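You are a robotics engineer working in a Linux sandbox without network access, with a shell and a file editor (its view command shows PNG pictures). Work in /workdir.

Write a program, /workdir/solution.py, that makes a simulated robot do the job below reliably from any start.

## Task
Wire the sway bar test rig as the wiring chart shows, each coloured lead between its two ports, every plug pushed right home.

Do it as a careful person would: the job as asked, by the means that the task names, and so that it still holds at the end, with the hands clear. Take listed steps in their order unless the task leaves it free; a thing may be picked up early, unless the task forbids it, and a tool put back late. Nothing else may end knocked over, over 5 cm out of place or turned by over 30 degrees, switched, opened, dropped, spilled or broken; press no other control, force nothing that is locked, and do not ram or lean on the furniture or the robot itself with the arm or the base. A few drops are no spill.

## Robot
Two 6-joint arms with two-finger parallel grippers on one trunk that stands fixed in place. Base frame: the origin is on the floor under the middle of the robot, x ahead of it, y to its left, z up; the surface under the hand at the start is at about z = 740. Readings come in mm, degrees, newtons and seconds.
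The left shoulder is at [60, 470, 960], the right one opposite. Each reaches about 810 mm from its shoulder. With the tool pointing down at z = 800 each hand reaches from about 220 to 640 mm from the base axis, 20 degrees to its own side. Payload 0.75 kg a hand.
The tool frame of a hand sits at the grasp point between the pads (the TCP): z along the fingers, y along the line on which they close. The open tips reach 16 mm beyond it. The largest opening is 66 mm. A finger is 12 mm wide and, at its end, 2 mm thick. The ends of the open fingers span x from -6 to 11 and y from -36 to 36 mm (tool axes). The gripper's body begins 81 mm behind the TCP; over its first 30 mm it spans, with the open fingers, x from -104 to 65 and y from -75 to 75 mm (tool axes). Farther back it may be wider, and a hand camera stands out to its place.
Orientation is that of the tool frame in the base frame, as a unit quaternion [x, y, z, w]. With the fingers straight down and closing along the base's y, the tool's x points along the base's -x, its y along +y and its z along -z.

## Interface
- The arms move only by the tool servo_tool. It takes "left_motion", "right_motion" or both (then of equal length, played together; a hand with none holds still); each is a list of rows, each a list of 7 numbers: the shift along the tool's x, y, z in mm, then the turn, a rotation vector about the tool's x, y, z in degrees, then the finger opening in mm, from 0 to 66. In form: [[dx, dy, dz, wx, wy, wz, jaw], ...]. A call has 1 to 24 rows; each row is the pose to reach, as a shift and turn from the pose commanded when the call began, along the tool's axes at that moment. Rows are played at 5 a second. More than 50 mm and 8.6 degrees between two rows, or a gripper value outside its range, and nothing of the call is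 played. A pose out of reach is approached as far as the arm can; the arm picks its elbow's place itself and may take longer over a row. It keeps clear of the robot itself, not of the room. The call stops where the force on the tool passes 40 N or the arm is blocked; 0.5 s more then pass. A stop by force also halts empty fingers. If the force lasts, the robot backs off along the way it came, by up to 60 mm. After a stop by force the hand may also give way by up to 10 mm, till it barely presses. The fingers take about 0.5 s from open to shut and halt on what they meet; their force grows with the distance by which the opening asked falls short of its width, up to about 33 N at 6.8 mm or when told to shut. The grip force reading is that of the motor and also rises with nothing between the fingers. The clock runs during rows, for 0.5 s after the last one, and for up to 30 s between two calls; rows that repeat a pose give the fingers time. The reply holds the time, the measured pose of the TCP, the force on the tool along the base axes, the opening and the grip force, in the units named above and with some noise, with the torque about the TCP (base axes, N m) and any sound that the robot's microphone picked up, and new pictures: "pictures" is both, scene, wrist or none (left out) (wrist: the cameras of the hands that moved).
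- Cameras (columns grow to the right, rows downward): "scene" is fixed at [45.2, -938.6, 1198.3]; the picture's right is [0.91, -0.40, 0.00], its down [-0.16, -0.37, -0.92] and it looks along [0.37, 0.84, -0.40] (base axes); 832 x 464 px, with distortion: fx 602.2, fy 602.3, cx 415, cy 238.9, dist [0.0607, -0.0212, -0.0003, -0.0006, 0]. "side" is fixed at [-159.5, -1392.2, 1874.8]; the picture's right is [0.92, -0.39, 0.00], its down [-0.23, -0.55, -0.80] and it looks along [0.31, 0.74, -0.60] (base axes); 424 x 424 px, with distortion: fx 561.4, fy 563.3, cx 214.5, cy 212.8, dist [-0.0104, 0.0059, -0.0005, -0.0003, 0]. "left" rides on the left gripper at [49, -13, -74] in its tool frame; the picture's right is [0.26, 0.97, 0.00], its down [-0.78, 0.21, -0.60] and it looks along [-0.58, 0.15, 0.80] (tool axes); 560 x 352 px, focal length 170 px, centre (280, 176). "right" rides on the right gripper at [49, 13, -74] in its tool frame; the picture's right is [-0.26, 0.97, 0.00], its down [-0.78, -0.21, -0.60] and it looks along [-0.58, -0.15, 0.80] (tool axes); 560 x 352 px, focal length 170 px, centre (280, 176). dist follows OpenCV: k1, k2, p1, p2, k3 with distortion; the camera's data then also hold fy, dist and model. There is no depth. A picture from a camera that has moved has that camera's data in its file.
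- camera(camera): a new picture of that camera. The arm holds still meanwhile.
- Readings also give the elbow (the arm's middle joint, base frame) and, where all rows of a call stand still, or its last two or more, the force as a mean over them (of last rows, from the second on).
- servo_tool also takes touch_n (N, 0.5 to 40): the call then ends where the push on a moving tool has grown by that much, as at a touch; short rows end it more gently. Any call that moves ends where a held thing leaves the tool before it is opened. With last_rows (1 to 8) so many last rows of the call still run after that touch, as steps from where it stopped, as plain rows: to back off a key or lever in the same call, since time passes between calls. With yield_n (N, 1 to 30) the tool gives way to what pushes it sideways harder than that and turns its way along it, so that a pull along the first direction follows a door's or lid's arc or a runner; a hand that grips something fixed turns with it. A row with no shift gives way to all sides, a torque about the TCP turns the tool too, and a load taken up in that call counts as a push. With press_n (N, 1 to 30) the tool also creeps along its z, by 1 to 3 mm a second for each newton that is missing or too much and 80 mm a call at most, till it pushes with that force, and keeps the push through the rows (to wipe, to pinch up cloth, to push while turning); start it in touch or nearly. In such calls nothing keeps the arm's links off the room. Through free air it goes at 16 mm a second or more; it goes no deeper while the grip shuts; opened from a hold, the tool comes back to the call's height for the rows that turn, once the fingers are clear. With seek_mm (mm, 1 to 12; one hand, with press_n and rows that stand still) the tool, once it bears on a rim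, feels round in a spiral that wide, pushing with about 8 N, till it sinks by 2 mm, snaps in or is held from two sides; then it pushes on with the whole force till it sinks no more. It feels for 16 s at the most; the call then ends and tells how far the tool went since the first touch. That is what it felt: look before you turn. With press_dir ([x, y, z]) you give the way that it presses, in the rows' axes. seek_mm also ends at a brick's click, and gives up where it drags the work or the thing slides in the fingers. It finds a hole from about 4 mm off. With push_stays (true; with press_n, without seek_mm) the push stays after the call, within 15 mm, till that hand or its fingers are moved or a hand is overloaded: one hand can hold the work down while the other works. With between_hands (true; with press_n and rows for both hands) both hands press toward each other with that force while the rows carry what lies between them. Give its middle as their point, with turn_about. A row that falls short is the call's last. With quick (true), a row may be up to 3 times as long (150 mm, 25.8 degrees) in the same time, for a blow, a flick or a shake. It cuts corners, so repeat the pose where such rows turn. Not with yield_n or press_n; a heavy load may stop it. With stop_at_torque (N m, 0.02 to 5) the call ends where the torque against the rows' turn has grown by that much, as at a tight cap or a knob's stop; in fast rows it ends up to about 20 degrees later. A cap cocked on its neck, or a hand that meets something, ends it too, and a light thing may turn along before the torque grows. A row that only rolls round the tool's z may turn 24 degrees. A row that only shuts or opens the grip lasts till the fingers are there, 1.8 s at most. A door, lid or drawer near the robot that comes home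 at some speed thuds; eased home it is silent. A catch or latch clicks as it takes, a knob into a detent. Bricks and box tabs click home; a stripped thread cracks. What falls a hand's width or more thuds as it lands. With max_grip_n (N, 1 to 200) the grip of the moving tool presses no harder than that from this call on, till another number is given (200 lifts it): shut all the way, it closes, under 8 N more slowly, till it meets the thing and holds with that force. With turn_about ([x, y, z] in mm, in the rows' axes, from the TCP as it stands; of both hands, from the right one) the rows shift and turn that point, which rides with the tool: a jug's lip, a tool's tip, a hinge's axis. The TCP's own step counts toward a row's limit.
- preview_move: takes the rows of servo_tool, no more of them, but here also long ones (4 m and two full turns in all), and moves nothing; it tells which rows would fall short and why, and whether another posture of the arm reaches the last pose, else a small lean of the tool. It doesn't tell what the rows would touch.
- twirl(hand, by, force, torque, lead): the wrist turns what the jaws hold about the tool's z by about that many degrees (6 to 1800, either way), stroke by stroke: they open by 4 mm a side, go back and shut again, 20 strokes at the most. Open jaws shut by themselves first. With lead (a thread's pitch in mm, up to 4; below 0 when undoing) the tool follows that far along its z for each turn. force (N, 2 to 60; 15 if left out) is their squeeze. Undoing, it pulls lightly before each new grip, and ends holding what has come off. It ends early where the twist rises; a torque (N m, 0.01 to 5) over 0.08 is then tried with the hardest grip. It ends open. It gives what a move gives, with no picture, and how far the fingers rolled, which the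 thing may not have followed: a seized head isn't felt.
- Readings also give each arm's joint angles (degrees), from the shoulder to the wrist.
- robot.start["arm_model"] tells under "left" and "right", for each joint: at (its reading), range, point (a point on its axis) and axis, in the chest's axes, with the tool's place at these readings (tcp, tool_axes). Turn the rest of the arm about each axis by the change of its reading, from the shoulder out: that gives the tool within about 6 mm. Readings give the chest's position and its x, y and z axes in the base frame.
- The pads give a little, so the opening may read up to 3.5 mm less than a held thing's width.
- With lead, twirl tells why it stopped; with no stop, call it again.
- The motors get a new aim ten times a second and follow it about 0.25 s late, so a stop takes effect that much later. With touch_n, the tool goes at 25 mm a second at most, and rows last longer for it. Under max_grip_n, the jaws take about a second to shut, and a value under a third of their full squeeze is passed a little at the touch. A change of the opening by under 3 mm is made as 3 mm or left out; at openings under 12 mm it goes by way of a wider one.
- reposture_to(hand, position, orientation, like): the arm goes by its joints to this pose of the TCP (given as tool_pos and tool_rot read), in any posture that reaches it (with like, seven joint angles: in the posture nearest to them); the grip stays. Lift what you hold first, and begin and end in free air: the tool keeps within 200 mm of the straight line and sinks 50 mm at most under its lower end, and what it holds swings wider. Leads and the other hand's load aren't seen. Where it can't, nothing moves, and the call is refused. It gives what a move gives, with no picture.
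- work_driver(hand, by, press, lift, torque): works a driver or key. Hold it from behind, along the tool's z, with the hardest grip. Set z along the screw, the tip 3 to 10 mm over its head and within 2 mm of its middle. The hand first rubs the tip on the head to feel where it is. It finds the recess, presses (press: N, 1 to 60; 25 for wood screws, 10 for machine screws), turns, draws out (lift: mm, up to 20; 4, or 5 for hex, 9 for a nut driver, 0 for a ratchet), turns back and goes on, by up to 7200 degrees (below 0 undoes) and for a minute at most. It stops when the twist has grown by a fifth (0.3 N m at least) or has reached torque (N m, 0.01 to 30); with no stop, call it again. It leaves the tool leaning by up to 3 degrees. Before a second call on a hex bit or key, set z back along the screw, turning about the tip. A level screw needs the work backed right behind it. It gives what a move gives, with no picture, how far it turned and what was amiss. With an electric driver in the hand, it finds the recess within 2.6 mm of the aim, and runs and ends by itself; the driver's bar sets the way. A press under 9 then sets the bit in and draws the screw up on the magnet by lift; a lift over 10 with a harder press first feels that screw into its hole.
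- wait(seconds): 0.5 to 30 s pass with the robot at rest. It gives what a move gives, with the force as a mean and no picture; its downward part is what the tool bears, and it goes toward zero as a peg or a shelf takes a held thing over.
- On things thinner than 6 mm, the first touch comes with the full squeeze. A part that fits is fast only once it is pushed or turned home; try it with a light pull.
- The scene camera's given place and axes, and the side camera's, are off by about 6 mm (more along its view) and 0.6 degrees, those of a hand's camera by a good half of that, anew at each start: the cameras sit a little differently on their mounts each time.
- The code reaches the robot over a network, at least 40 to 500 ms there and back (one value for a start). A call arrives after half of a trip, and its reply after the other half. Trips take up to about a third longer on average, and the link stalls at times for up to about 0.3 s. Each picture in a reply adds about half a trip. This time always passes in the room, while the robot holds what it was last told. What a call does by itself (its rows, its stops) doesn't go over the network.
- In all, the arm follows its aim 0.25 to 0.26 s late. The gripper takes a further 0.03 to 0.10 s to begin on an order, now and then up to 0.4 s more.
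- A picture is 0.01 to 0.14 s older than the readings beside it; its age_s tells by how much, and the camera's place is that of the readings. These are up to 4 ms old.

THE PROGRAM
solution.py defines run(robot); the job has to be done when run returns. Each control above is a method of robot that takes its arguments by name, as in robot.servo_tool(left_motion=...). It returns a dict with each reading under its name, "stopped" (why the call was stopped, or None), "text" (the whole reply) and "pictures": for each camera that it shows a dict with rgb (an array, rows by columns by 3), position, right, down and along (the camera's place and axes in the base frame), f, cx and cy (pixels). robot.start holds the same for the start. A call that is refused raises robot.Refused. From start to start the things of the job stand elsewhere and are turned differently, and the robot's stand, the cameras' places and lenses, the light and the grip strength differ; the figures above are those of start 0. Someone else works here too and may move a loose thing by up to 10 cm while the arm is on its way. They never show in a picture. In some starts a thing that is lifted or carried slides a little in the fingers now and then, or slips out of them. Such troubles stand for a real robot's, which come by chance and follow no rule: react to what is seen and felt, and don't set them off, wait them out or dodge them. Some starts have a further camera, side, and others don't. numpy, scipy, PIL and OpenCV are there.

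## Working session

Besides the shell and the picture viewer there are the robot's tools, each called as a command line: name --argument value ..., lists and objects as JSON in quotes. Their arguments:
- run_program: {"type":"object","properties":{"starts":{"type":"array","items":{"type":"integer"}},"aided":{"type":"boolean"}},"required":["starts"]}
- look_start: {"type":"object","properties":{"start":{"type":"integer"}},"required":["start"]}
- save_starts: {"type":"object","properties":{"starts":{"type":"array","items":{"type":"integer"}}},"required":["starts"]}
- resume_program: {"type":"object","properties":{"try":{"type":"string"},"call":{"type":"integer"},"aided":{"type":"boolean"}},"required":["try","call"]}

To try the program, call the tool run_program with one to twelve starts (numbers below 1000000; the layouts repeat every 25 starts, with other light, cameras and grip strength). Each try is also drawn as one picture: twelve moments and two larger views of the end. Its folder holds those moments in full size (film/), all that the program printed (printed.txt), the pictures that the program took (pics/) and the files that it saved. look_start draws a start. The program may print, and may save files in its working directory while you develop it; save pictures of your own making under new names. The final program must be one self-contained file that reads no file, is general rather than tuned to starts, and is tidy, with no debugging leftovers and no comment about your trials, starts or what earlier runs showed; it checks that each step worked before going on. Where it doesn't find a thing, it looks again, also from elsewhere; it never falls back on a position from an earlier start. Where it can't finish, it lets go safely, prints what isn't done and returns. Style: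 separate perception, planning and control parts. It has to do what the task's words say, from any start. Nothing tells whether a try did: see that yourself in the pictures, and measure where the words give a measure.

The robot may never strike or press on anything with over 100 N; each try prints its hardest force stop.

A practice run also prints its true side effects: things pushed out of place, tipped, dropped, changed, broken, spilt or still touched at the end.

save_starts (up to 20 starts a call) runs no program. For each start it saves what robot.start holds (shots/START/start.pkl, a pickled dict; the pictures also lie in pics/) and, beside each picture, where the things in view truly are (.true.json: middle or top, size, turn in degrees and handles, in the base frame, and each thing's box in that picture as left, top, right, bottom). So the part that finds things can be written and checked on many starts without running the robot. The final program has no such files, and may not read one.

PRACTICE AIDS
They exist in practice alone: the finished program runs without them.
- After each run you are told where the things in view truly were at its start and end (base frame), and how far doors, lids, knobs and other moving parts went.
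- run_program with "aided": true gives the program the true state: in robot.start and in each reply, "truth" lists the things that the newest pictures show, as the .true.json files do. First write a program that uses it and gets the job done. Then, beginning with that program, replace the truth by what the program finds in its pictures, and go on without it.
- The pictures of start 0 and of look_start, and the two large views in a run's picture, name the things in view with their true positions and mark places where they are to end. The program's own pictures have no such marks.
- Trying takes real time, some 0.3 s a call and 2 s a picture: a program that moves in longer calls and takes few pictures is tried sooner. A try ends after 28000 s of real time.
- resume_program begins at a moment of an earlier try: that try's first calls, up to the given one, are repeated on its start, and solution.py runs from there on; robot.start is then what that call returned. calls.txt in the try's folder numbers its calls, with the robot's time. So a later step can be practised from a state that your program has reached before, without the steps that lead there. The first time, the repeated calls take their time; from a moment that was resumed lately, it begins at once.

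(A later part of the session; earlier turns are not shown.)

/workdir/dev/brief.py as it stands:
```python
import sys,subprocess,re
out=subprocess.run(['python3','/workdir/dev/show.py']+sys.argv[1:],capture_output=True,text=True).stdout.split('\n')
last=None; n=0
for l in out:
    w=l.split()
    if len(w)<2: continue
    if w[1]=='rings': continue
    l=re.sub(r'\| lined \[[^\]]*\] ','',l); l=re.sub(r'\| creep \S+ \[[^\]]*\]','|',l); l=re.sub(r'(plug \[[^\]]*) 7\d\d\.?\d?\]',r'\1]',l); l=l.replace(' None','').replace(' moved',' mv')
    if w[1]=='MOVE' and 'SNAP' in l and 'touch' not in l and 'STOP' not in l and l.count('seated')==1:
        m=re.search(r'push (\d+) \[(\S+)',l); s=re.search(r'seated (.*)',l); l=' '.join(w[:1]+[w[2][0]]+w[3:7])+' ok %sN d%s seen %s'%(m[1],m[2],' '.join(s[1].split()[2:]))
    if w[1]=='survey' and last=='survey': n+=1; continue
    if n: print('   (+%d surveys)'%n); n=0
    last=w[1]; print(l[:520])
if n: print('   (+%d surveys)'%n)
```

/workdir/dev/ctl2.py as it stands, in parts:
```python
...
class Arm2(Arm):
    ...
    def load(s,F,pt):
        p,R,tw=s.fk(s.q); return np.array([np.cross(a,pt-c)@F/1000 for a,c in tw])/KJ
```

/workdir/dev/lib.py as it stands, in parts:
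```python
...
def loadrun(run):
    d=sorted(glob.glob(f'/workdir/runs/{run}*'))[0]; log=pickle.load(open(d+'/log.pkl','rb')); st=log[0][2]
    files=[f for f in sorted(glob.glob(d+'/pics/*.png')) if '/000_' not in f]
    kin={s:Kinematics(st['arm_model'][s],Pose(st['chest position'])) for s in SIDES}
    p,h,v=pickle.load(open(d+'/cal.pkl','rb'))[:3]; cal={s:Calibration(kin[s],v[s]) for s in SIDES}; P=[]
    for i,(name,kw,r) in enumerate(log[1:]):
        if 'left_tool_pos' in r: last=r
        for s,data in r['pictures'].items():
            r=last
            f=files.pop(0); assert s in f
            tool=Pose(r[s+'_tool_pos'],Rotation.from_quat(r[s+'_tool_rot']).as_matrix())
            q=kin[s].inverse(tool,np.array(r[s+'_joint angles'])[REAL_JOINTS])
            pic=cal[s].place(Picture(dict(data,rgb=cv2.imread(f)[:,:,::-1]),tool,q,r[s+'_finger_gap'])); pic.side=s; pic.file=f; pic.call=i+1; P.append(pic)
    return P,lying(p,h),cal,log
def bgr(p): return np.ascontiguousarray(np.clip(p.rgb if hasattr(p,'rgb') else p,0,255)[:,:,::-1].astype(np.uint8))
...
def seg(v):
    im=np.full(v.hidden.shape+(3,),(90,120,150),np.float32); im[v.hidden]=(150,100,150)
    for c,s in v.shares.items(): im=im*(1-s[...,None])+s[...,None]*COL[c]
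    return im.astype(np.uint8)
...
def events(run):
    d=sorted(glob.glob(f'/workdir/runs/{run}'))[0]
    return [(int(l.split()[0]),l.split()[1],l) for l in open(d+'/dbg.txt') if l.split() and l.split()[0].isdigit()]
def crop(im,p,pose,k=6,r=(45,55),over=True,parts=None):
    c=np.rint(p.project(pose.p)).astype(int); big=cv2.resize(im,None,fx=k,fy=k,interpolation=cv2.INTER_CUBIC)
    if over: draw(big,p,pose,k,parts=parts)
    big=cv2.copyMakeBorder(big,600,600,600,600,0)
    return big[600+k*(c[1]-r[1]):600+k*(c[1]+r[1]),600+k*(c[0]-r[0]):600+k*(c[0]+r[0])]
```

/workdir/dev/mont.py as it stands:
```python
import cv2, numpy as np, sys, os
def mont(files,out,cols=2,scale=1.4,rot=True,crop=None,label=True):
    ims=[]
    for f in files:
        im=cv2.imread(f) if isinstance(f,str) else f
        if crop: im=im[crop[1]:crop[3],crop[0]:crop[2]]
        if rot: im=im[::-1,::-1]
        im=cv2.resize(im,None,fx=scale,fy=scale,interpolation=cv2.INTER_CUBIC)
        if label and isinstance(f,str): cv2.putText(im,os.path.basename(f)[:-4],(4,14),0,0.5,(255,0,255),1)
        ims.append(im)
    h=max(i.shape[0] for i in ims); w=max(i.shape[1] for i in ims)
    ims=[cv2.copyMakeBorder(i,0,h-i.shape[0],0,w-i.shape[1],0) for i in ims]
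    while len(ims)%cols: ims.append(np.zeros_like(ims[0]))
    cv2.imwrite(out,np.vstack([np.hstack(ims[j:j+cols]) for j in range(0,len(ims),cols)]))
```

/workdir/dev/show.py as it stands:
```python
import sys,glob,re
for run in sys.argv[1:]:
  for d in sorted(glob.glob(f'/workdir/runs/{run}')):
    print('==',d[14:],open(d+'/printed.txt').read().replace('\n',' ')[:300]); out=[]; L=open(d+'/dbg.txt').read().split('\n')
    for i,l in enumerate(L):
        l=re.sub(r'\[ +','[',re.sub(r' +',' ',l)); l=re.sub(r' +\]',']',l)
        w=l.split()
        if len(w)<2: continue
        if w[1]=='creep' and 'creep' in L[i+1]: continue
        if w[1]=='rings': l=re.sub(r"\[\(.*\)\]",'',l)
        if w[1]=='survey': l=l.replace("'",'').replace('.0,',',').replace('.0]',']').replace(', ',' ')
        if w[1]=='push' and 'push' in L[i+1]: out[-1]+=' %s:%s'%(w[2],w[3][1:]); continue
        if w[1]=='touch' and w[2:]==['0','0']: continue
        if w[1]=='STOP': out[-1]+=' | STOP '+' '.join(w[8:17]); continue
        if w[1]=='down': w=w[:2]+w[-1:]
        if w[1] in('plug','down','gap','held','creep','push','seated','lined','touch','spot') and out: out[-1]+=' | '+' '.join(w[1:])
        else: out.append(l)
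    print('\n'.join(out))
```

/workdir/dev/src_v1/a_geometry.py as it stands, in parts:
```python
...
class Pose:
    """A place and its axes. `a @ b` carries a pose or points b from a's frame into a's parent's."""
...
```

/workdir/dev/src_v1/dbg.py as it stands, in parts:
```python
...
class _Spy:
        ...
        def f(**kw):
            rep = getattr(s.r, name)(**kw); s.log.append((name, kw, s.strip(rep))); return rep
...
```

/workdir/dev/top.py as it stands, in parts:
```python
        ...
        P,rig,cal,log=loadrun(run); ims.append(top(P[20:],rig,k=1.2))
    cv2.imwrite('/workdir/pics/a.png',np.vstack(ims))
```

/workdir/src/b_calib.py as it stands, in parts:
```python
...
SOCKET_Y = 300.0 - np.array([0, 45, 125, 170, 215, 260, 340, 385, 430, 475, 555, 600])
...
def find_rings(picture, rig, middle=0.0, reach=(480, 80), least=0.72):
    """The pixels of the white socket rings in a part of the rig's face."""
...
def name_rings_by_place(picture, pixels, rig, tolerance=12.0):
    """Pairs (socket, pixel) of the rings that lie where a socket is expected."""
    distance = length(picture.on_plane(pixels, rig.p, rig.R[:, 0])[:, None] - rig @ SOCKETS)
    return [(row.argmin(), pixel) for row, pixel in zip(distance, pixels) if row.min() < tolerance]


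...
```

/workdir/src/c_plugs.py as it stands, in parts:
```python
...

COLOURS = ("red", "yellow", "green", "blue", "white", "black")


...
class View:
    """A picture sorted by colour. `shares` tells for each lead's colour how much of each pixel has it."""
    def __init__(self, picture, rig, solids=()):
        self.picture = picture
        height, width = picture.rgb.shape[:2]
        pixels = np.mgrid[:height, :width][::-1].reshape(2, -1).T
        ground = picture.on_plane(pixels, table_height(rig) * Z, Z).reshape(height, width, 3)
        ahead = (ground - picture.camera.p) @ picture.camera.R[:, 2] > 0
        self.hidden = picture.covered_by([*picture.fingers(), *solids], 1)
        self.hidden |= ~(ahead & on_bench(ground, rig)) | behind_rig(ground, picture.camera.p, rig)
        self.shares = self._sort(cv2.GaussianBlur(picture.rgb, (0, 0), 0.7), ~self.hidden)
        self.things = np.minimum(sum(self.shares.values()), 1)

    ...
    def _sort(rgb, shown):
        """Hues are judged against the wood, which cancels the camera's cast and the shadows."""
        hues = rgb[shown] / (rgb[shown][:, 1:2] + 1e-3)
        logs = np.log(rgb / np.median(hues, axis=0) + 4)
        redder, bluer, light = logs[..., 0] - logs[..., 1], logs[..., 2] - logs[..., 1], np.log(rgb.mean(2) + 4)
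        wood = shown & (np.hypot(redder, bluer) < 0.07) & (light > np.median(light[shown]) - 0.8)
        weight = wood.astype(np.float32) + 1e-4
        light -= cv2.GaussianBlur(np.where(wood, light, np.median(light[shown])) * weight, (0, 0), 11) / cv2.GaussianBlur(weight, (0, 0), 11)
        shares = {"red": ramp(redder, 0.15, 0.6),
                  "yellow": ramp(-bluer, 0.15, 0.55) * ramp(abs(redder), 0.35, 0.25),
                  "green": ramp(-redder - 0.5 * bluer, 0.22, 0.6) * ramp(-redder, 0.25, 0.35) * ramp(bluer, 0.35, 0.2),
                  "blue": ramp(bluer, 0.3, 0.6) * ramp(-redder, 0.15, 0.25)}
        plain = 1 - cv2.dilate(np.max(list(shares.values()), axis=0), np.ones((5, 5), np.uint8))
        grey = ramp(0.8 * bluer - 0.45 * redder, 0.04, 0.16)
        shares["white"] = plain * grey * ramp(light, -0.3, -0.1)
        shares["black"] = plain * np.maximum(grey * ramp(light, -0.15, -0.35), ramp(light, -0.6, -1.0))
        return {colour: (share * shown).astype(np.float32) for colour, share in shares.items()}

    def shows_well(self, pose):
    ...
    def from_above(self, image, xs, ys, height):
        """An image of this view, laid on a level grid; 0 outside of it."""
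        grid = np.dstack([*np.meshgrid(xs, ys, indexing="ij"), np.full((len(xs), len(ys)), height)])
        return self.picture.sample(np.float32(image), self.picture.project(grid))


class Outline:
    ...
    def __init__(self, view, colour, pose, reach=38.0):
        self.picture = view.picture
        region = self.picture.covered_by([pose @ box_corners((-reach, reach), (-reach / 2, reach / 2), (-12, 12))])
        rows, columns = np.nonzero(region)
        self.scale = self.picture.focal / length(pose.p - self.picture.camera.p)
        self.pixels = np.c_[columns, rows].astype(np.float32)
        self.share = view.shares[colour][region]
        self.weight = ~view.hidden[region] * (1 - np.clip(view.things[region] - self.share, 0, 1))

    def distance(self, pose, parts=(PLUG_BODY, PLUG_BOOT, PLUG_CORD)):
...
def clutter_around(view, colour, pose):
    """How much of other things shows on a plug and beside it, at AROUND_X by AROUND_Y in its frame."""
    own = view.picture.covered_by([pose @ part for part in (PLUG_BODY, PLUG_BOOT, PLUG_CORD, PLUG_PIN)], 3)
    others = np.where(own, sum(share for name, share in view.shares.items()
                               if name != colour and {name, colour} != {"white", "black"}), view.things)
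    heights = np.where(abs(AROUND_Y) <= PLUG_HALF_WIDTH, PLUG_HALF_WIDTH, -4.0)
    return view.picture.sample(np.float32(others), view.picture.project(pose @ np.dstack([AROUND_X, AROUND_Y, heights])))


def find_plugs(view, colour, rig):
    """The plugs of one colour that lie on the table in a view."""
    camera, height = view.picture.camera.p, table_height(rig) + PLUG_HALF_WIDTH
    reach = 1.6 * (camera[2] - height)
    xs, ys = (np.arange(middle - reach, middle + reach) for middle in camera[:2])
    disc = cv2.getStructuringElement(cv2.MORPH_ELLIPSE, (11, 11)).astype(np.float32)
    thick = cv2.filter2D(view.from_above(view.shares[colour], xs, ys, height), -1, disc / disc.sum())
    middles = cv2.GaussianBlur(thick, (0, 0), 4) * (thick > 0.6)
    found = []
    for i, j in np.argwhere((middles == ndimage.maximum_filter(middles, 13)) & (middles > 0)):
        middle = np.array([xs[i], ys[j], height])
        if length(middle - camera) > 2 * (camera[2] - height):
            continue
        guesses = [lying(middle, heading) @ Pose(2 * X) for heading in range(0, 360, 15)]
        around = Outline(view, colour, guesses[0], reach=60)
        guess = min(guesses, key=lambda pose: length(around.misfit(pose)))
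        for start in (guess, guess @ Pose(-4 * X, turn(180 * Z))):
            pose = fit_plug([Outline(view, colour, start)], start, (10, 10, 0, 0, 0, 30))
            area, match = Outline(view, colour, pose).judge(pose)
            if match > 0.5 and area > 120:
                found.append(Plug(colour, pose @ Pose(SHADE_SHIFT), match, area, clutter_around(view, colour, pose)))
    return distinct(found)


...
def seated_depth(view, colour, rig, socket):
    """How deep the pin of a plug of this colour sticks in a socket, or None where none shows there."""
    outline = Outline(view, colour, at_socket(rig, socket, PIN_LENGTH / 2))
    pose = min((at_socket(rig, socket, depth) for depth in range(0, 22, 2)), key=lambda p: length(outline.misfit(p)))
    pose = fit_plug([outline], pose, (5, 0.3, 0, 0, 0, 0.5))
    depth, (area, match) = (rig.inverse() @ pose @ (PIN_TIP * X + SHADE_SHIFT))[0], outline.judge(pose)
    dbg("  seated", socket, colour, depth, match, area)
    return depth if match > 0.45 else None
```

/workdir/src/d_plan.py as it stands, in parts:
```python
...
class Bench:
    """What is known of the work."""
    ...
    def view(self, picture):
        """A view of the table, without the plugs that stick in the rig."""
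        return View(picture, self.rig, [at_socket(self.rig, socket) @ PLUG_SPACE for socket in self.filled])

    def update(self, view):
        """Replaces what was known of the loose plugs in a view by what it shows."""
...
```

```bash
cd /workdir && python3 dev/brief.py 014_start9 014_start11; ls runs/014_start4/film
```

```text
== 014_start9 home [0, 1, 2, 5, 6, 7, 8, 9, 10, 11] filled [] calls 988 clock 2343.6 real 2657 setbacks 0 
68 survey [(red [478 30] -28 0.95) (red [502 80] -26 0.91) (yellow [459 186] -17 0.91) (yellow [423 167] -3 0.9) (green [446 -336] 23 0.88) (green [420 -286] 28 0.87) (black [496 -156] -2 0.87) (black [494 -211] -1 0.87) (blue [456 -471] 1 0.84) (blue [453 -415] 5 0.84) (white [502 -30] -18 0.83) (white [485 -84] -18 0.77)]
70 l red [504. 79.6] 2 ok 12N d15.2 seen 13.57 0.89 184.79
98 r blue [453.2 -413.2] 11 ok 10N d14.1 seen 13.15 0.95 315.70
125 r green [445.8 -333.8] 10 ok 12N d15.9 seen 13.92 0.94 305.52
157 r black [493.1 -211.4] 7 ok 12N d15.9 seen 15.91 0.79 263.26
204 survey [(yellow [459 186] -18 0.92) (red [476 33] -1 0.9) (green [423 -284] 15 0.88) (white [486 -83] -17 0.87) (yellow [426 167] -2 0.85) (blue [458 -474] -7 0.82) (black [488 -154] -13 0.79) (white [501 -31] -18 0.78)]
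207 r white [486.2 -82.1] 8 ok 10N d15.7 seen 12.57 0.91 335.82
234 r green [423.6 -282.1] 5 ok 10N d14.6 seen 15.36 0.92 176.72
268 r blue [459.8 -471.6] 9 ok 12N d15.2 seen 14.60 0.94 295.49
303 MOVE right black [488.6 -154.8] 4 LAYOUT right 3.60 | plug [492. -155.2] -13.65 mv [3.4 0.3] 0.88 grip [-4. 2.7] 26 0.00 LOOSE | down 1.29 | gap 12.90 | spot [385.3 -114.8 747.6] 0.00
323 REPLAN red [476.6 34.5] 3.06 2.99
326 MOVE left red [476. 33.6] 0 LAYOUT left 2.71 | plug [475.1 33.4] -0.40 mv [-0.9 -0.1] 0.95 grip [-4. 1.4] 26 0.00 | down 0.74 | gap 12.90 | spot [395.3 3.6 747.6] 0.00
346 l yellow [427.2 166.7] 1 ok 12N d13.5 seen 13.61 0.92 288.84
376 MOVE left yellow [460.9 186.2] 6 LAYOUT right 2.85 | plug [459.5 186.6] -21.51 mv [-1.4 -0.1] 0.94 grip [-4. 1.4] 26 0.00 | down 0.65 | gap 12.90 | spot [405.3 20. 747.6] 0.00
396 l red [417.2 -32.2] 0 ok 12N d15.5 seen 14.32 0.93 276.21
432 MOVE left yellow [408.1 14.5] 6 LAYOUT right 3.65 | plug [406.5 15.3] -65.00 mv [-1.5 -1.1] 0.95 grip [-4. 1.4] 26 0.00 | down 2.81 | gap 12.90 | spot [375.3 -20. 747.6] 0.00
453 r yellow [390.1 -29.2] 6 ok 14N d18. seen 14.60 0.93 293.07
483 REPLAN black [397.9 -114.4] 9.52
504 survey [(white [502 -29] 26 0.85) (black [399 -115] 12 0.66)]
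507 REPLAN black [398.7 -115.1] 9.55
528 survey [(white [502 -28] 27 0.85) (black [401 -114] 12 0.69)]
531 REPLAN black [400.9 -114.1] 9.63
552 survey [(white [501 -30] 24 0.75) (black [403 -114] 11 0.69)]
555 REPLAN black [402.8 -114.2] 10.00
576 survey [(white [502 -30] 24 0.84) (black [401 -115] 11 0.71)]
579 REPLAN black [400.8 -114.7] 9.37
600 survey [(white [502 -31] 23 0.79) (black [402 -114] 11 0.78)]
603 REPLAN black [401.7 -114.1] 9.18
624 survey [(white [502 -29] 26 0.84) (black [398 -115] 12 0.64)]
627 REPLAN black [398.1 -115.] 9.61
648 survey [(white [501 -28] 27 0.85) (black [401 -114] 13 0.71)]
651 REPLAN black [400.9 -114.2] 9.56
672 survey [(white [501 -30] 24 0.75) (black [403 -114] 11 0.69)]
675 REPLAN black [402.7 -114.3] 10.05
696 survey [(white [499 -30] 23 0.83) (black [401 -115] 11 0.71)]
699 REPLAN white [499.3 -29.6] 5.71
701 REPLAN black [400.5 -114.6] 9.40
722 survey [(white [501 -30] 23 0.8) (black [402 -114] 11 0.78)]
725 REPLAN black [402. -114.2] 9.20
746 survey [(white [502 -29] 26 0.85) (black [399 -115] 12 0.66)]
749 REPLAN black [399. -115.3] 9.61
770 survey [(white [502 -28] 27 0.85) (black [401 -114] 12 0.72)]
773 REPLAN black [401.1 -114.2] 9.54
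794 survey [(white [500 -30] 24 0.74) (black [403 -114] 11 0.7)]
797 REPLAN black [402.9 -114.1] 9.97
818 survey [(white [502 -30] 24 0.84) (black [401 -115] 11 0.73)]
821 REPLAN black [401.1 -115.2] 9.36
842 survey [(black [402 -114] 11 0.8) (white [502 -31] 23 0.79)]
845 REPLAN black [402.2 -114.2] 9.15
866 survey [(white [503 -29] 25 0.84) (black [399 -115] 12 0.68)]
869 REPLAN black [399.4 -115.] 9.57
890 survey [(white [502 -28] 27 0.85) (black [401 -114] 12 0.71)]
893 REPLAN black [400.6 -113.7] 9.56
914 survey [(white [501 -30] 24 0.75) (black [403 -114] 11 0.69)]
917 REPLAN black [402.7 -114.2] 10.02
938 survey [(white [503 -30] 24 0.84) (black [400 -115] 11 0.7)]
941 REPLAN black [400. -114.7] 9.40
962 survey [(white [502 -30] 24 0.79) (black [402 -114] 11 0.77)]
965 REPLAN black [401.6 -114.2] 9.22
986 survey [(white [503 -29] 26 0.86) (black [399 -115] 12 0.68)]
== 014_start11 home [0, 1, 3, 4, 5, 6, 7, 8, 9, 10, 11] filled [] calls 730 clock 1249.0 real 1829 setbacks 4 
68 survey [(red [506 79] 2 0.95) (red [509 24] 3 0.94) (yellow [433 131] -1 0.9) (green [442 -283] -2 0.88) (white [421 18] -13 0.87) (green [441 -338] -2 0.87) (yellow [432 75] -1 0.85) (black [450 -145] -36 0.85) (white [409 -38] -14 0.84) (blue [509 -404] 22 0.84) (blue [533 -455] 22 0.83) (black [417 -190] -36 0.8)]
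70 l yellow [434.3 130.7] 1 ok 10N d13.3 seen 13.36 0.92 295.22
105 r blue [509.5 -403.9] 11 ok 10N d16. seen 13.58 0.94 296.63
132 r green [440.9 -339.6] 10 ok 12N d15.1 seen 13.56 0.94 298.90
160 r green [442.3 -283.4] 5 ok 10N d14.6 seen 14.32 0.92 190.21
194 r blue [532.5 -455.2] 9 ok 10N d14.9 seen 13.43 0.94 295.77
219 r black [417.6 -190.9] 7 ok 14N d16.7 seen 16.00 0.87 260.56
250 l red [509.7 23.2] 0 ok 12N d14.6 seen 13.59 0.94 281.23
278 l white [410. -37.2] 3 ok 14N d17.2 seen 9.72 0.73 118.21
312 MOVE right black [451.3 -145.6] 4 0.76 | plug [449.9 -144.3] -38.18 mv [-1.9 0.1] 0.82 grip [-4. 1.4] 26 0.02 | down 1.65 | gap 12.90 | 5:1.6 8:6.9 10:12.1 | push 12 [15.9 -0.7 0.5] SNAP | seated 4 black 21.09 0.17 0.00 | seated 4 black 20.41 0.79 23.36
351 MOVE left red [503.3 79.5] 2 LAYOUT left 2.69 | plug [502.5 80.2] -18.74 mv [-1.1 0.4] 0.95 grip [-4. 1.4] 26 0.01 | down 1.24 | gap 12.80 | spot [394. 29.5 747.7] 0.00
371 MOVE left yellow [435.5 71.2] 6 LAYOUT right 3.30 | plug [434. 71.2] -1.95 mv [-1.4 0.] 0.94 grip [-4. 1.4] 26 0.00 | down 0.54 | gap 12.90 | spot [354. 20. 747.7] 0.00
392 MOVE right yellow [377. 10.] 6 0.16 | plug [375.1 10.6] -16.83 mv [-2. 0.1] 0.93 grip [-4. 1.4] 26 0.04 | down 2.08 | gap 12.80 | 5:-2.6 8:2.1 | push 10 [5. -0.6 -1.4] | touch 0 -3 | 5:-1.5 8:2.8 | push 10 [5.2 -0.4 0.4] | touch 0 3 | 5:-0.6 8:2.6 | push 10 [5.8 -1.1 -2.9] | touch 0 -6 | 5:-0.9 8:-0.9 | push 10 [-1. -0.6 -7.6] | touch 0 6 | 5:1.4 8:7.7 10:11. | push 12 [14.8 -0.8 -5.] SNAP | seated 6 yellow 9.84 0.92 381.34
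492 REPLAN red [308.6 9.9] 0.96
495 MOVE right white [427.3 -24.5] 8 0.64 | plug [427.8 -23.2] 103.08 mv [1.1 -0.8] 0.94 grip [2. 1.4] 20 0.30 | down 0.04 | gap 12.80 | 5:0.5 8:0.6 | push 10 [0.8 0.1 -6.7] | touch 0 -3 | 5:0.7 8:0.9 | push 10 [0.6 0.1 -6.1] | touch 0 3 | 5:5.1 8:10.7 10:15.3 | push 12 [17.4 -0.7 -4.1] SNAP | seated 8 white 9.11 0.83 383.47
552 MOVE right red [422.9 -111.9] 2 LAYOUT left 3.81 | plug [421.8 -112.4] -98.78 mv [0.8 -0.9] 0.91 grip [-4. 1.4] 26 0.00 | down 1.41 | gap 18.40
561 SETBACK the red plug was not gripped well
566 MOVE right red [426.1 -107.7] 2 LAYOUT left 5.55 | plug [424.8 -108.7] -98.61 mv [1.3 -1.] 0.91 grip [-10. 1.4] 26 1.18 | down -0.10 | gap 18.00
575 SETBACK the red plug was not gripped well
580 MOVE right red [425.8 -105.3] 2 LAYOUT left 6.93 | plug [424.6 -105.9] -100.62 mv [1. -1.] 0.90 grip [-4. 1.4] 26 2.00 | down -0.03 | gap 18.40
589 SETBACK the red plug was not gripped well
594 MOVE right red [424.7 -104.1] 2 LAYOUT left 8.48 | plug [423.4 -105.1] -99.74 mv [1.3 -1.] 0.91 grip [-4. 1.4] 26 3.00 | down 3.50 | gap 18.40
603 SETBACK the red plug was not gripped well
608 REPLAN red [424.7 -104.1] 8.02
611 REPLAN red [424.8 -37.8] 2.28
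614 REPLAN red [432.4 -101.6] 8.02
617 REPLAN red [431.6 -46.4] 2.66
620 REPLAN red [432.3 -101.7] 8.01
623 REPLAN red [431.3 -45.9] 2.62
626 REPLAN red [432.2 -102.1] 8.00
629 REPLAN red [424.3 -37.5] 2.43
632 REPLAN red [432.1 -102.] 8.00
635 REPLAN red [429.6 -44.7] 2.55
638 REPLAN red [432. -101.4] 8.01
641 REPLAN red [430. -44.4] 2.53
644 REPLAN red [432.5 -102.] 8.01
647 REPLAN red [430.9 -45.8] 2.65
650 REPLAN red [432.2 -101.5] 8.01
653 REPLAN red [428.1 -42.] 2.38
656 REPLAN red [432.1 -101.9] 7.99
659 REPLAN red [430.2 -44.4] 2.59
662 REPLAN red [432.1 -101.7] 8.01
665 REPLAN red [430.9 -45.8] 2.60
668 REPLAN red [432.5 -101.7] 8.01
671 REPLAN red [432. -46.9] 2.69
674 REPLAN red [432.2 -101.7] 7.99
677 REPLAN red [429.8 -44.8] 2.54
680 REPLAN red [432.1 -101.7] 8.02
683 REPLAN red [426.1 -40.1] 2.45
686 REPLAN red [432.3 -101.6] 8.03
689 REPLAN red [431.2 -45.9] 2.66
692 REPLAN red [432.2 -101.8] 8.01
695 REPLAN red [426.8 -40.1] 2.40
698 REPLAN red [432.4 -101.9] 8.01
701 REPLAN red [429.6 -44.3] 2.57
704 REPLAN red [432.2 -101.9] 7.99
707 REPLAN red [429.2 -43.7] 2.58
710 REPLAN red [432.1 -101.9] 8.02
713 REPLAN red [425.3 -39.] 2.36
716 REPLAN red [432.1 -101.8] 8.00
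719 REPLAN red [425.9 -39.7] 2.33
722 REPLAN red [432.3 -102.1] 8.00
725 REPLAN red [426.1 -40.1] 2.41
728 REPLAN red [432.3 -101.7] 8.02
00_0s.png
01_58s.png
02_154s.png
03_240s.png
04_375s.png
05_573s.png
06_875s.png
07_1078s.png
08_1327s.png
09_1632s.png
10_2231s.png
11_2527s.png
```

```bash
cd /workdir/dev && cat > pics.py <<'E'
from lib import *
# usage: pics.py out cols scale run:call,call ... (last picture at or before each call)
ims=[]
for a in sys.argv[3:]:
    run,calls=a.split(':'); P,rig,cal,log=loadrun(run)
    for c in map(int,calls.split(',')):
        p=[p for p in P if p.call<=c][-1]; im=bgr(p)[::-1,::-1][20:310,90:470]; im=cv2.resize(im,None,fx=float(sys.argv[2]),fy=float(sys.argv[2]),interpolation=cv2.INTER_CUBIC)
        cv2.putText(im,'%s #%d'%(run[4:],p.call),(4,16),0,.55,(255,0,255),2); ims.append(im)
mont(ims,'/workdir/pics/a.png',int(sys.argv[1]),1,rot=False)
E
python3 pics.py 3 1.3 014_start0:576,652,708,914 014_start4:459,513 014_start9:303,483 014_start11:492,495,552,558
```

```text
Traceback (most recent call last):
  File "/workdir/dev/pics.py", line 5, in <module>
    run,calls=a.split(':'); P,rig,cal,log=loadrun(run)
                                          ~~~~~~~^^^^^
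  File "/workdir/dev/lib.py", line 14, in loadrun
    f=files.pop(0); assert s in f
                           ^^^^^^
AssertionError
```

View /workdir/pics/a.png

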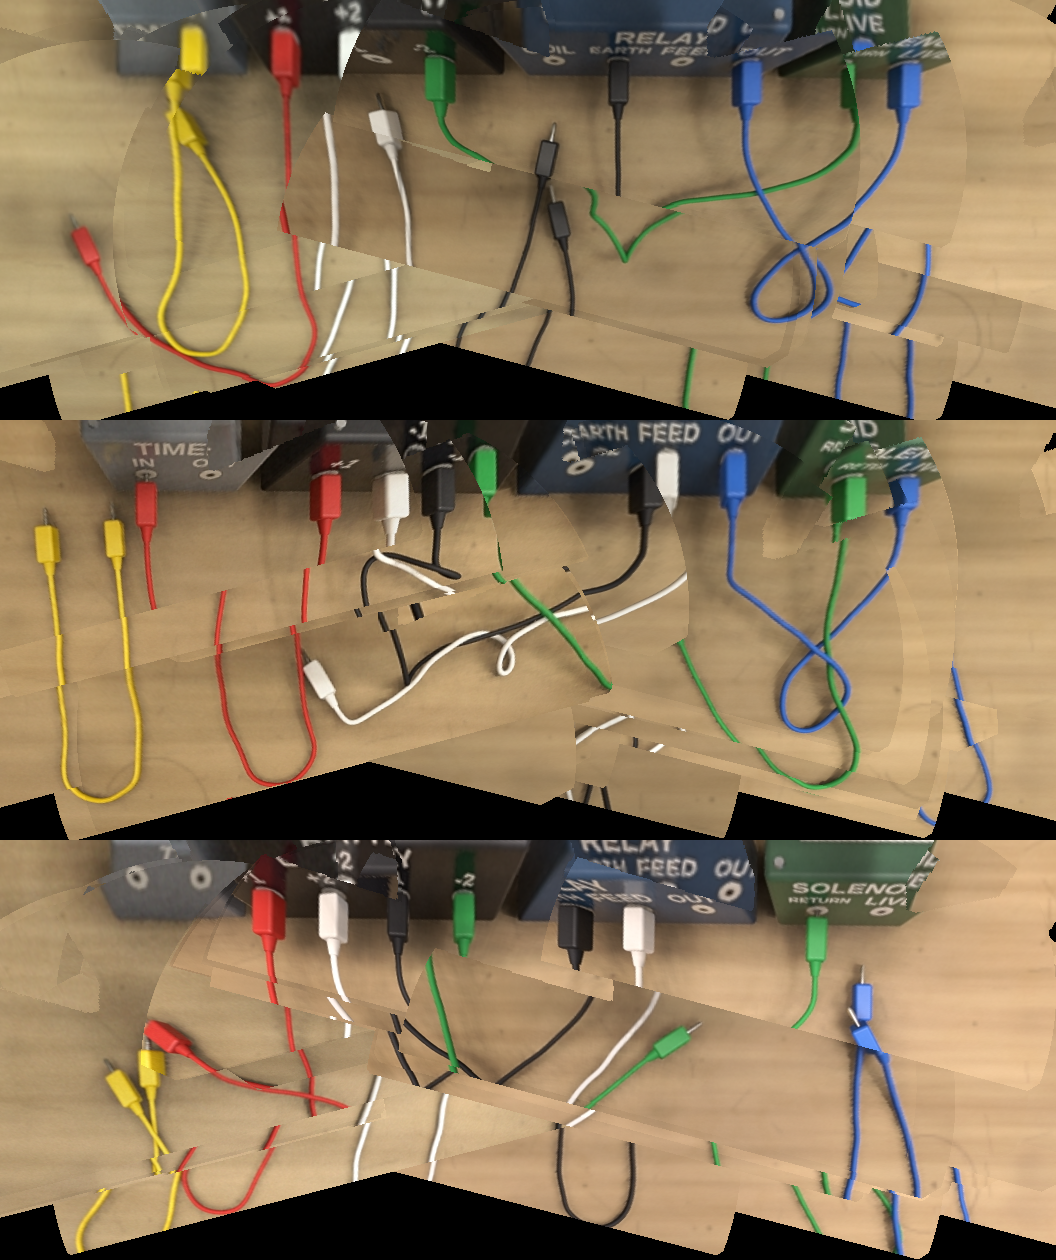

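```bash
cd /workdir/dev && ls ../runs/014_start0/pics/*.png | wc -l; ls ../runs/014_start0/pics/*.png | sed -n '1,8p;100,104p'; ls ../runs/014_start0/pics/*.png | tail -3; python3 - <<'E'
import pickle
log=pickle.load(open('/workdir/runs/014_start0/log.pkl','rb'))
print([i for i,(n,k,r) in enumerate(log) if r['pictures']][:8], sum(len(r['pictures']) for n,k,r in log))
E
sed -n 15,22p ../runs/014_start0/calls.txt | cut -c1-200
```

```text
459
../runs/014_start0/pics/000_left.png
../runs/014_start0/pics/000_right.png
../runs/014_start0/pics/000_scene.png
../runs/014_start0/pics/000_side.png
../runs/014_start0/pics/005_left.png
../runs/014_start0/pics/007_left.png
../runs/014_start0/pics/009_left.png
../runs/014_start0/pics/014_right.png
../runs/014_start0/pics/1142_right.png
../runs/014_start0/pics/1144_right.png
../runs/014_start0/pics/1146_right.png
../runs/014_start0/pics/1148_right.png
../runs/014_start0/pics/1151_right.png
../runs/014_start0/pics/936_right.png
../runs/014_start0/pics/938_right.png
../runs/014_start0/pics/977_right.png
[0, 4, 6, 8, 11, 13, 15, 17] 459
15 24.8 s servo_tool
16 30.4 s servo_tool
17 31.2 s servo_tool
18 33.3 s servo_tool
19 34.2 s servo_tool
20 36.2 s servo_tool
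21 37.1 s servo_tool
22 39.4 s servo_tool
```

```bash
cd /workdir/dev && sed -i "s|files=\[f for f in sorted(glob.glob(d+'/pics/\*.png')) if '/000_' not in f\]|files=[f for f in sorted(glob.glob(d+'/pics/*.png'),key=lambda f:int(os.path.basename(f).split('_')[0])) if '/000_' not in f]|" lib.py && python3 pics.py 3 1.3 014_start0:576,652,708,914 014_start4:459,513 014_start9:303,483 014_start11:492,495,552,558
```

```text
(no output)
```

View /workdir/pics/a.png

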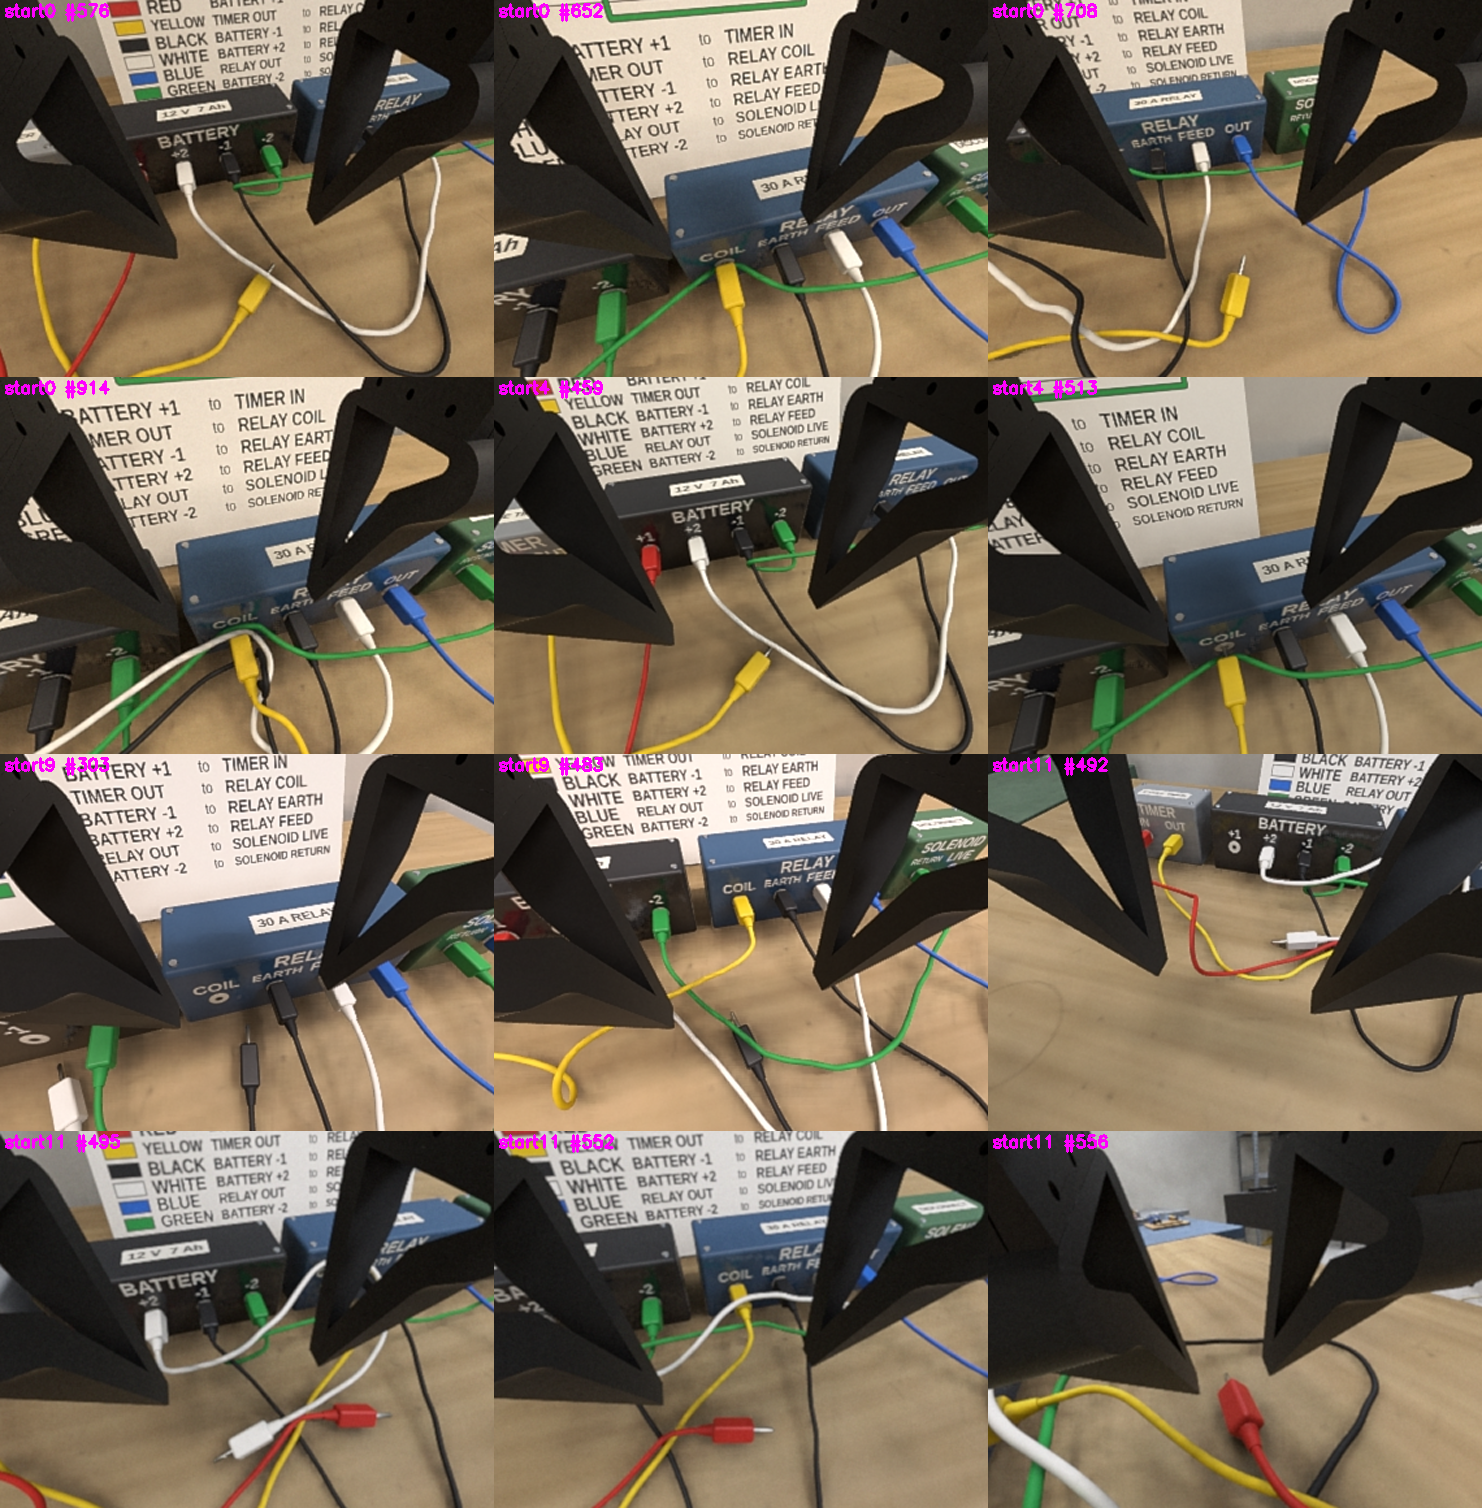

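```bash
cd /workdir
cd dev && cat > t5.py <<'E'
from lib import *
ims=[]
for run,calls,col,pt in (('014_start9',(483,507,531,555),'black',(408,-114)),('014_start11',(608,611,617),'red',(428,-70))):
    P,rig,cal,log=loadrun(run)
    for c in calls:
        p=[p for p in P if p.call<=c][-1]; v=View(p,rig); f=find_plugs(v,col,rig); pose=Pose((*pt,747))
        print(run,c,[(q.pose.p[:2].round(),round(q.pose.heading),round(q.match,2),round(q.area)) for q in f])
        for im in (bgr(p),seg(v)): ims.append(crop(im,p,f[0].pose if f else pose,k=3,r=(45,50),over=bool(f)))
mont(ims,'/workdir/pics/a.png',6,1)
E
python3 t5.py
```

```text
014_start9 483 []
014_start9 507 []
014_start9 531 []
014_start9 555 []
014_start11 608 [(array([430., -99.]), -103, np.float32(0.89), 520), (array([425., -38.]), -57, np.float32(0.55), 506), (array([436., -51.]), -55, np.float32(0.52), 453)]
014_start11 611 [(array([ 432., -102.]), -110, np.float32(0.94), 694)]
014_start11 617 [(array([ 432., -102.]), -109, np.float32(0.94), 688), (array([440., -52.]), -53, np.float32(0.5), 374)]
```

View /workdir/pics/a.png

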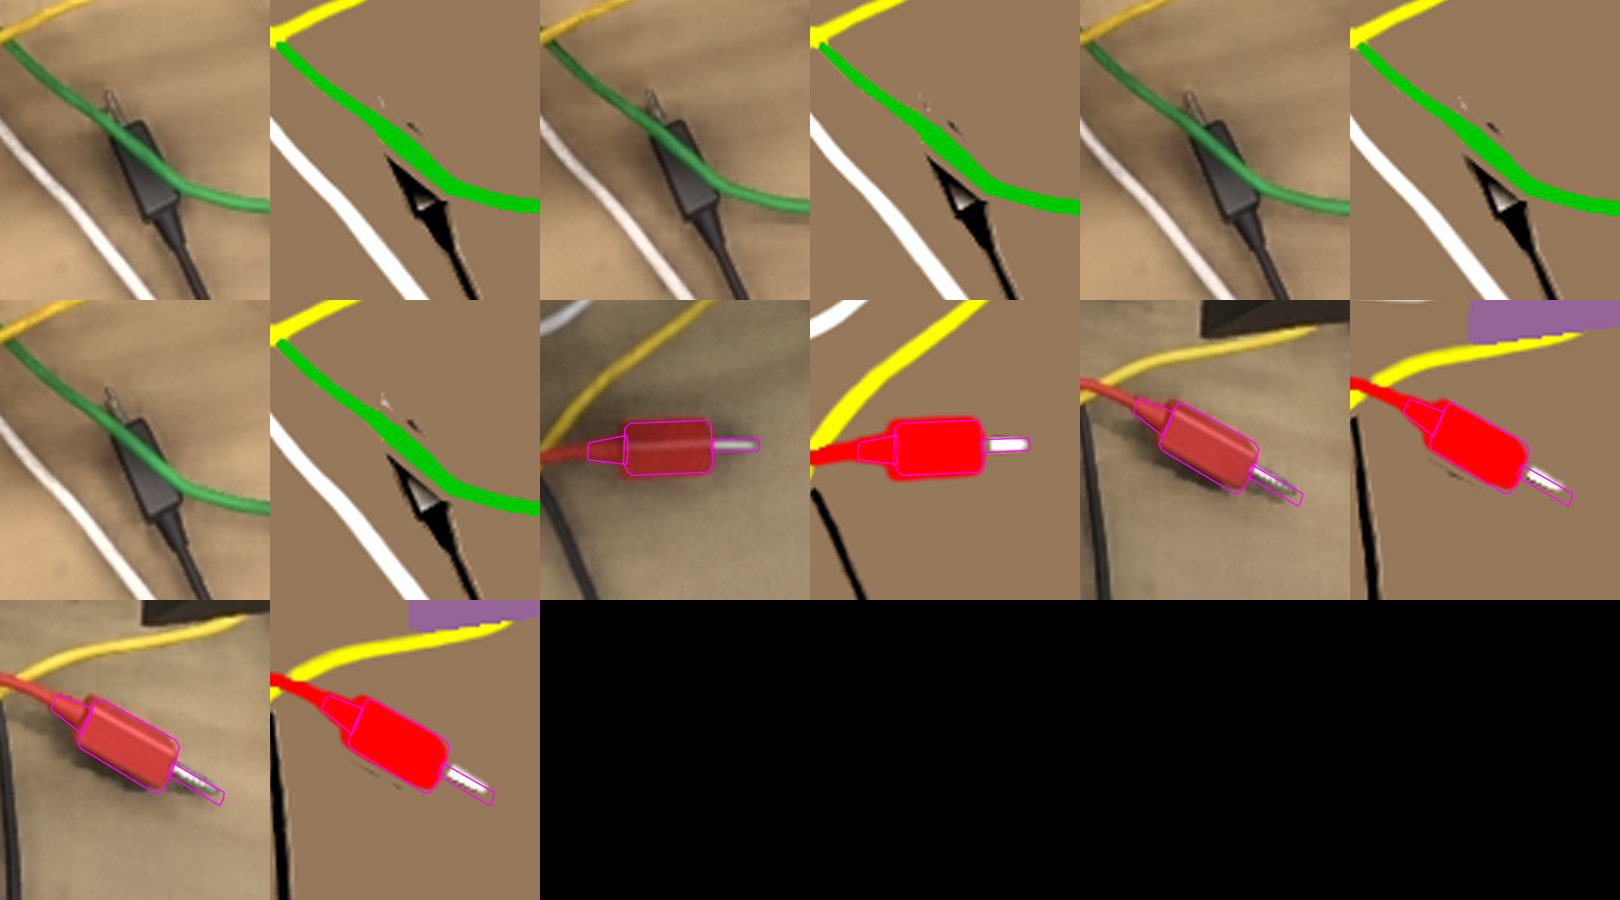

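```bash
cd /workdir && python3 - <<'E'
def sub(s,a,b):
    assert s.count(a)==1,(s.count(a),a); return s.replace(a,b)
def between(s,a,b,new):
    i=s.index(a); j=s.index(b,i) if b else len(s); return s[:i]+new+s[j:]
p='src/c_plugs.py'; s=open(p).read()
s=sub(s,'''        self.shares = self._sort(cv2.GaussianBlur(picture.rgb, (0, 0), 0.7), ~self.hidden)
''','''        self.shares, self.tinted = self._sort(cv2.GaussianBlur(picture.rgb, (0, 0), 0.7), ~self.hidden)
''')
s=sub(s,'''        light -= cv2.GaussianBlur(np.where(wood, light, np.median(light[shown])) * weight, (0, 0), 11) / cv2.GaussianBlur(weight, (0, 0), 11)
''','''        wood_light = np.where(wood, light, np.median(light[shown]))
        light -= cv2.GaussianBlur(wood_light * weight, (0, 0), 11) / cv2.GaussianBlur(weight, (0, 0), 11)
''')
s=sub(s,'''        return {colour: (share * shown).astype(np.float32) for colour, share in shares.items()}
''','''        return {colour: np.float32(share * shown) for colour, share in shares.items()}, np.float32(1 - plain)

    def telling(self, colour):
        """How far each pixel can tell whether a thing of this colour lies there, since nothing else covers it."""
        covered = np.maximum(self.things - self.shares[colour], self.tinted * (colour in GREYS))
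        return np.float32(~self.hidden * (1 - covered.clip(0, 1)))
''')
s=sub(s,'''COLOURS = ("red", "yellow", "green", "blue", "white", "black")
''','''GREYS = {"white", "black"}
COLOURS = ("red", "yellow", "green", "blue", "white", "black")
''')
s=sub(s,'''{name, colour} != {"white", "black"}''','''{name, colour} != GREYS''')
s=sub(s,'''        self.share = view.shares[colour][region]
        self.weight = ~view.hidden[region] * (1 - np.clip(view.things[region] - self.share, 0, 1))
''','''        self.share, self.weight = view.shares[colour][region], view.telling(colour)[region]
''')
s=sub(s,'''    thick = cv2.filter2D(view.from_above(view.shares[colour], xs, ys, height), -1, disc / disc.sum())
    middles = cv2.GaussianBlur(thick, (0, 0), 4) * (thick > 0.6)
''','''    thick, telling = (cv2.filter2D(view.from_above(image, xs, ys, height), -1, disc / disc.sum())
                      for image in (view.shares[colour], view.telling(colour)))
    middles = cv2.GaussianBlur(thick, (0, 0), 4) * (thick > 0.62 * np.maximum(telling, 0.6))
''')
s=sub(s,"if match > 0.5 and area > 120:","if match > 0.6 and area > 100:")
s=sub(s,"(middles == ndimage.maximum_filter(middles, 13))","(middles == ndimage.maximum_filter(middles, 13))")
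s=sub(s,'''    return depth if match > 0.45 else None
''','''    return depth if match > 0.7 and area > 150 else None


def is_bare(picture, rig, socket):
    """Whether a socket's ring shows whole, with no plug in it."""
    rings = find_rings(picture, rig, SOCKET_Y[socket], reach=(24, 24))
    return any(named == socket for named, _ in name_rings_by_place(picture, rings, rig, tolerance=6))
''')
s=sub(s,"sticks in a socket, or None where none shows there.","sticks in a socket, or None where that doesn't show well.")
open(p,'w').write(s)
E
cd dev && cat > t6.py <<'E'
from lib import *
W='red yellow red white black green yellow black white blue green blue'.split()
def ringscore(picture,rig,s):
    for least in (.9,.85,.8,.75,.7,.65,.6,.5,.4):
        r=find_rings(picture, rig, SOCKET_Y[s], reach=(24, 24),least=least)
        if any(n==s for n,_ in name_rings_by_place(picture,r,rig,6)): return least
    return 0
for run in ('014_start0','014_start2','014_start4','014_start7','014_start9','014_start11'):
    P,rig,cal,log=loadrun(run); byc={p.call:p for p in P}
    b=Bench(rig,W); t=time.time()
    for p in P[21:31]: b.update(b.view(p))
    print(run,len(b.loose),'min trust %.2f'%min(p.trust for p in b.loose),'%.1fs'%(time.time()-t))
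    filled=set(); F=[];E=[]
    for c,k,l in events(run):
        if k=='seated':
            s=int(l.split()[2]); filled.add(s); F.append((s,ringscore(byc[c],rig,s)))
            E+=[(n,ringscore(byc[c],rig,n)) for n in (s-1,s+1) if 0<=n<12 and n not in filled and abs(SOCKET_Y[n]-SOCKET_Y[s])<50]
    print('  filled',[x for x in F if x[1]],'empty',E)
E
python3 t6.py; python3 t5.py
```

```text
014_start0 12 min trust 0.80 8.7s
  filled [(2, 0.5), (3, 0.65), (8, 0.6), (10, 0.5), (5, 0.65), (4, 0.5), (4, 0.5), (4, 0.4), (6, 0.5), (6, 0.4), (6, 0.9), (6, 0.9), (6, 0.5), (6, 0.4)] empty [(0, 0.85), (3, 0), (4, 0), (7, 0), (9, 0.9), (11, 0.9), (4, 0), (6, 0)]
014_start2 12 min trust 0.63 7.8s
  filled [(2, 0.5), (5, 0.5), (3, 0.6), (8, 0.6), (4, 0.5), (8, 0.6), (5, 0.6), (4, 0.5), (3, 0.6), (2, 0.5)] empty [(3, 0), (11, 0.9), (4, 0.85), (8, 0), (6, 0), (8, 0.85), (4, 0.9), (0, 0.85)]
014_start4 12 min trust 0.82 8.2s
  filled [(2, 0.5), (3, 0.6), (8, 0.6), (5, 0.65), (4, 0.5), (4, 0.4), (6, 0.8)] empty [(3, 0), (0, 0.85), (4, 0), (7, 0), (9, 0.9), (10, 0), (4, 0), (6, 0)]
014_start7 12 min trust 0.77 8.9s
  filled [(2, 0.5), (10, 0.4), (3, 0.65), (4, 0.5), (5, 0.65), (2, 0.5), (3, 0.65), (4, 0.5), (5, 0.65), (10, 0.4), (10, 0.4), (8, 0.6), (5, 0.6), (4, 0.5), (4, 0.4), (3, 0.65), (2, 0.5)] empty [(3, 0), (10, 0), (6, 0), (8, 0.9), (4, 0.9), (5, 0.9), (9, 0.9), (9, 0.9), (0, 0.8)]
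014_start9 12 min trust 0.77 31.6s
  filled [(2, 0.5), (11, 0.4), (10, 0.4), (8, 0.6), (5, 0.6)] empty [(3, 0), (10, 0), (6, 0), (8, 0.9), (9, 0.9), (4, 0), (0, 0.85)]
014_start11 12 min trust 0.80 7.7s
  filled [(5, 0.5), (3, 0.65), (4, 0.5), (4, 0.5), (8, 0.6)] empty [(0, 0.85), (10, 0.85), (4, 0.9), (8, 0.75), (6, 0), (8, 0.85), (2, 0.9), (4, 0.9)]
014_start9 483 []
014_start9 507 []
014_start9 531 []
014_start9 555 []
014_start11 608 [(array([430., -99.]), -103, np.float32(0.89), 520)]
014_start11 611 [(array([ 432., -102.]), -110, np.float32(0.94), 694)]
014_start11 617 [(array([ 432., -102.]), -109, np.float32(0.94), 688)]
```

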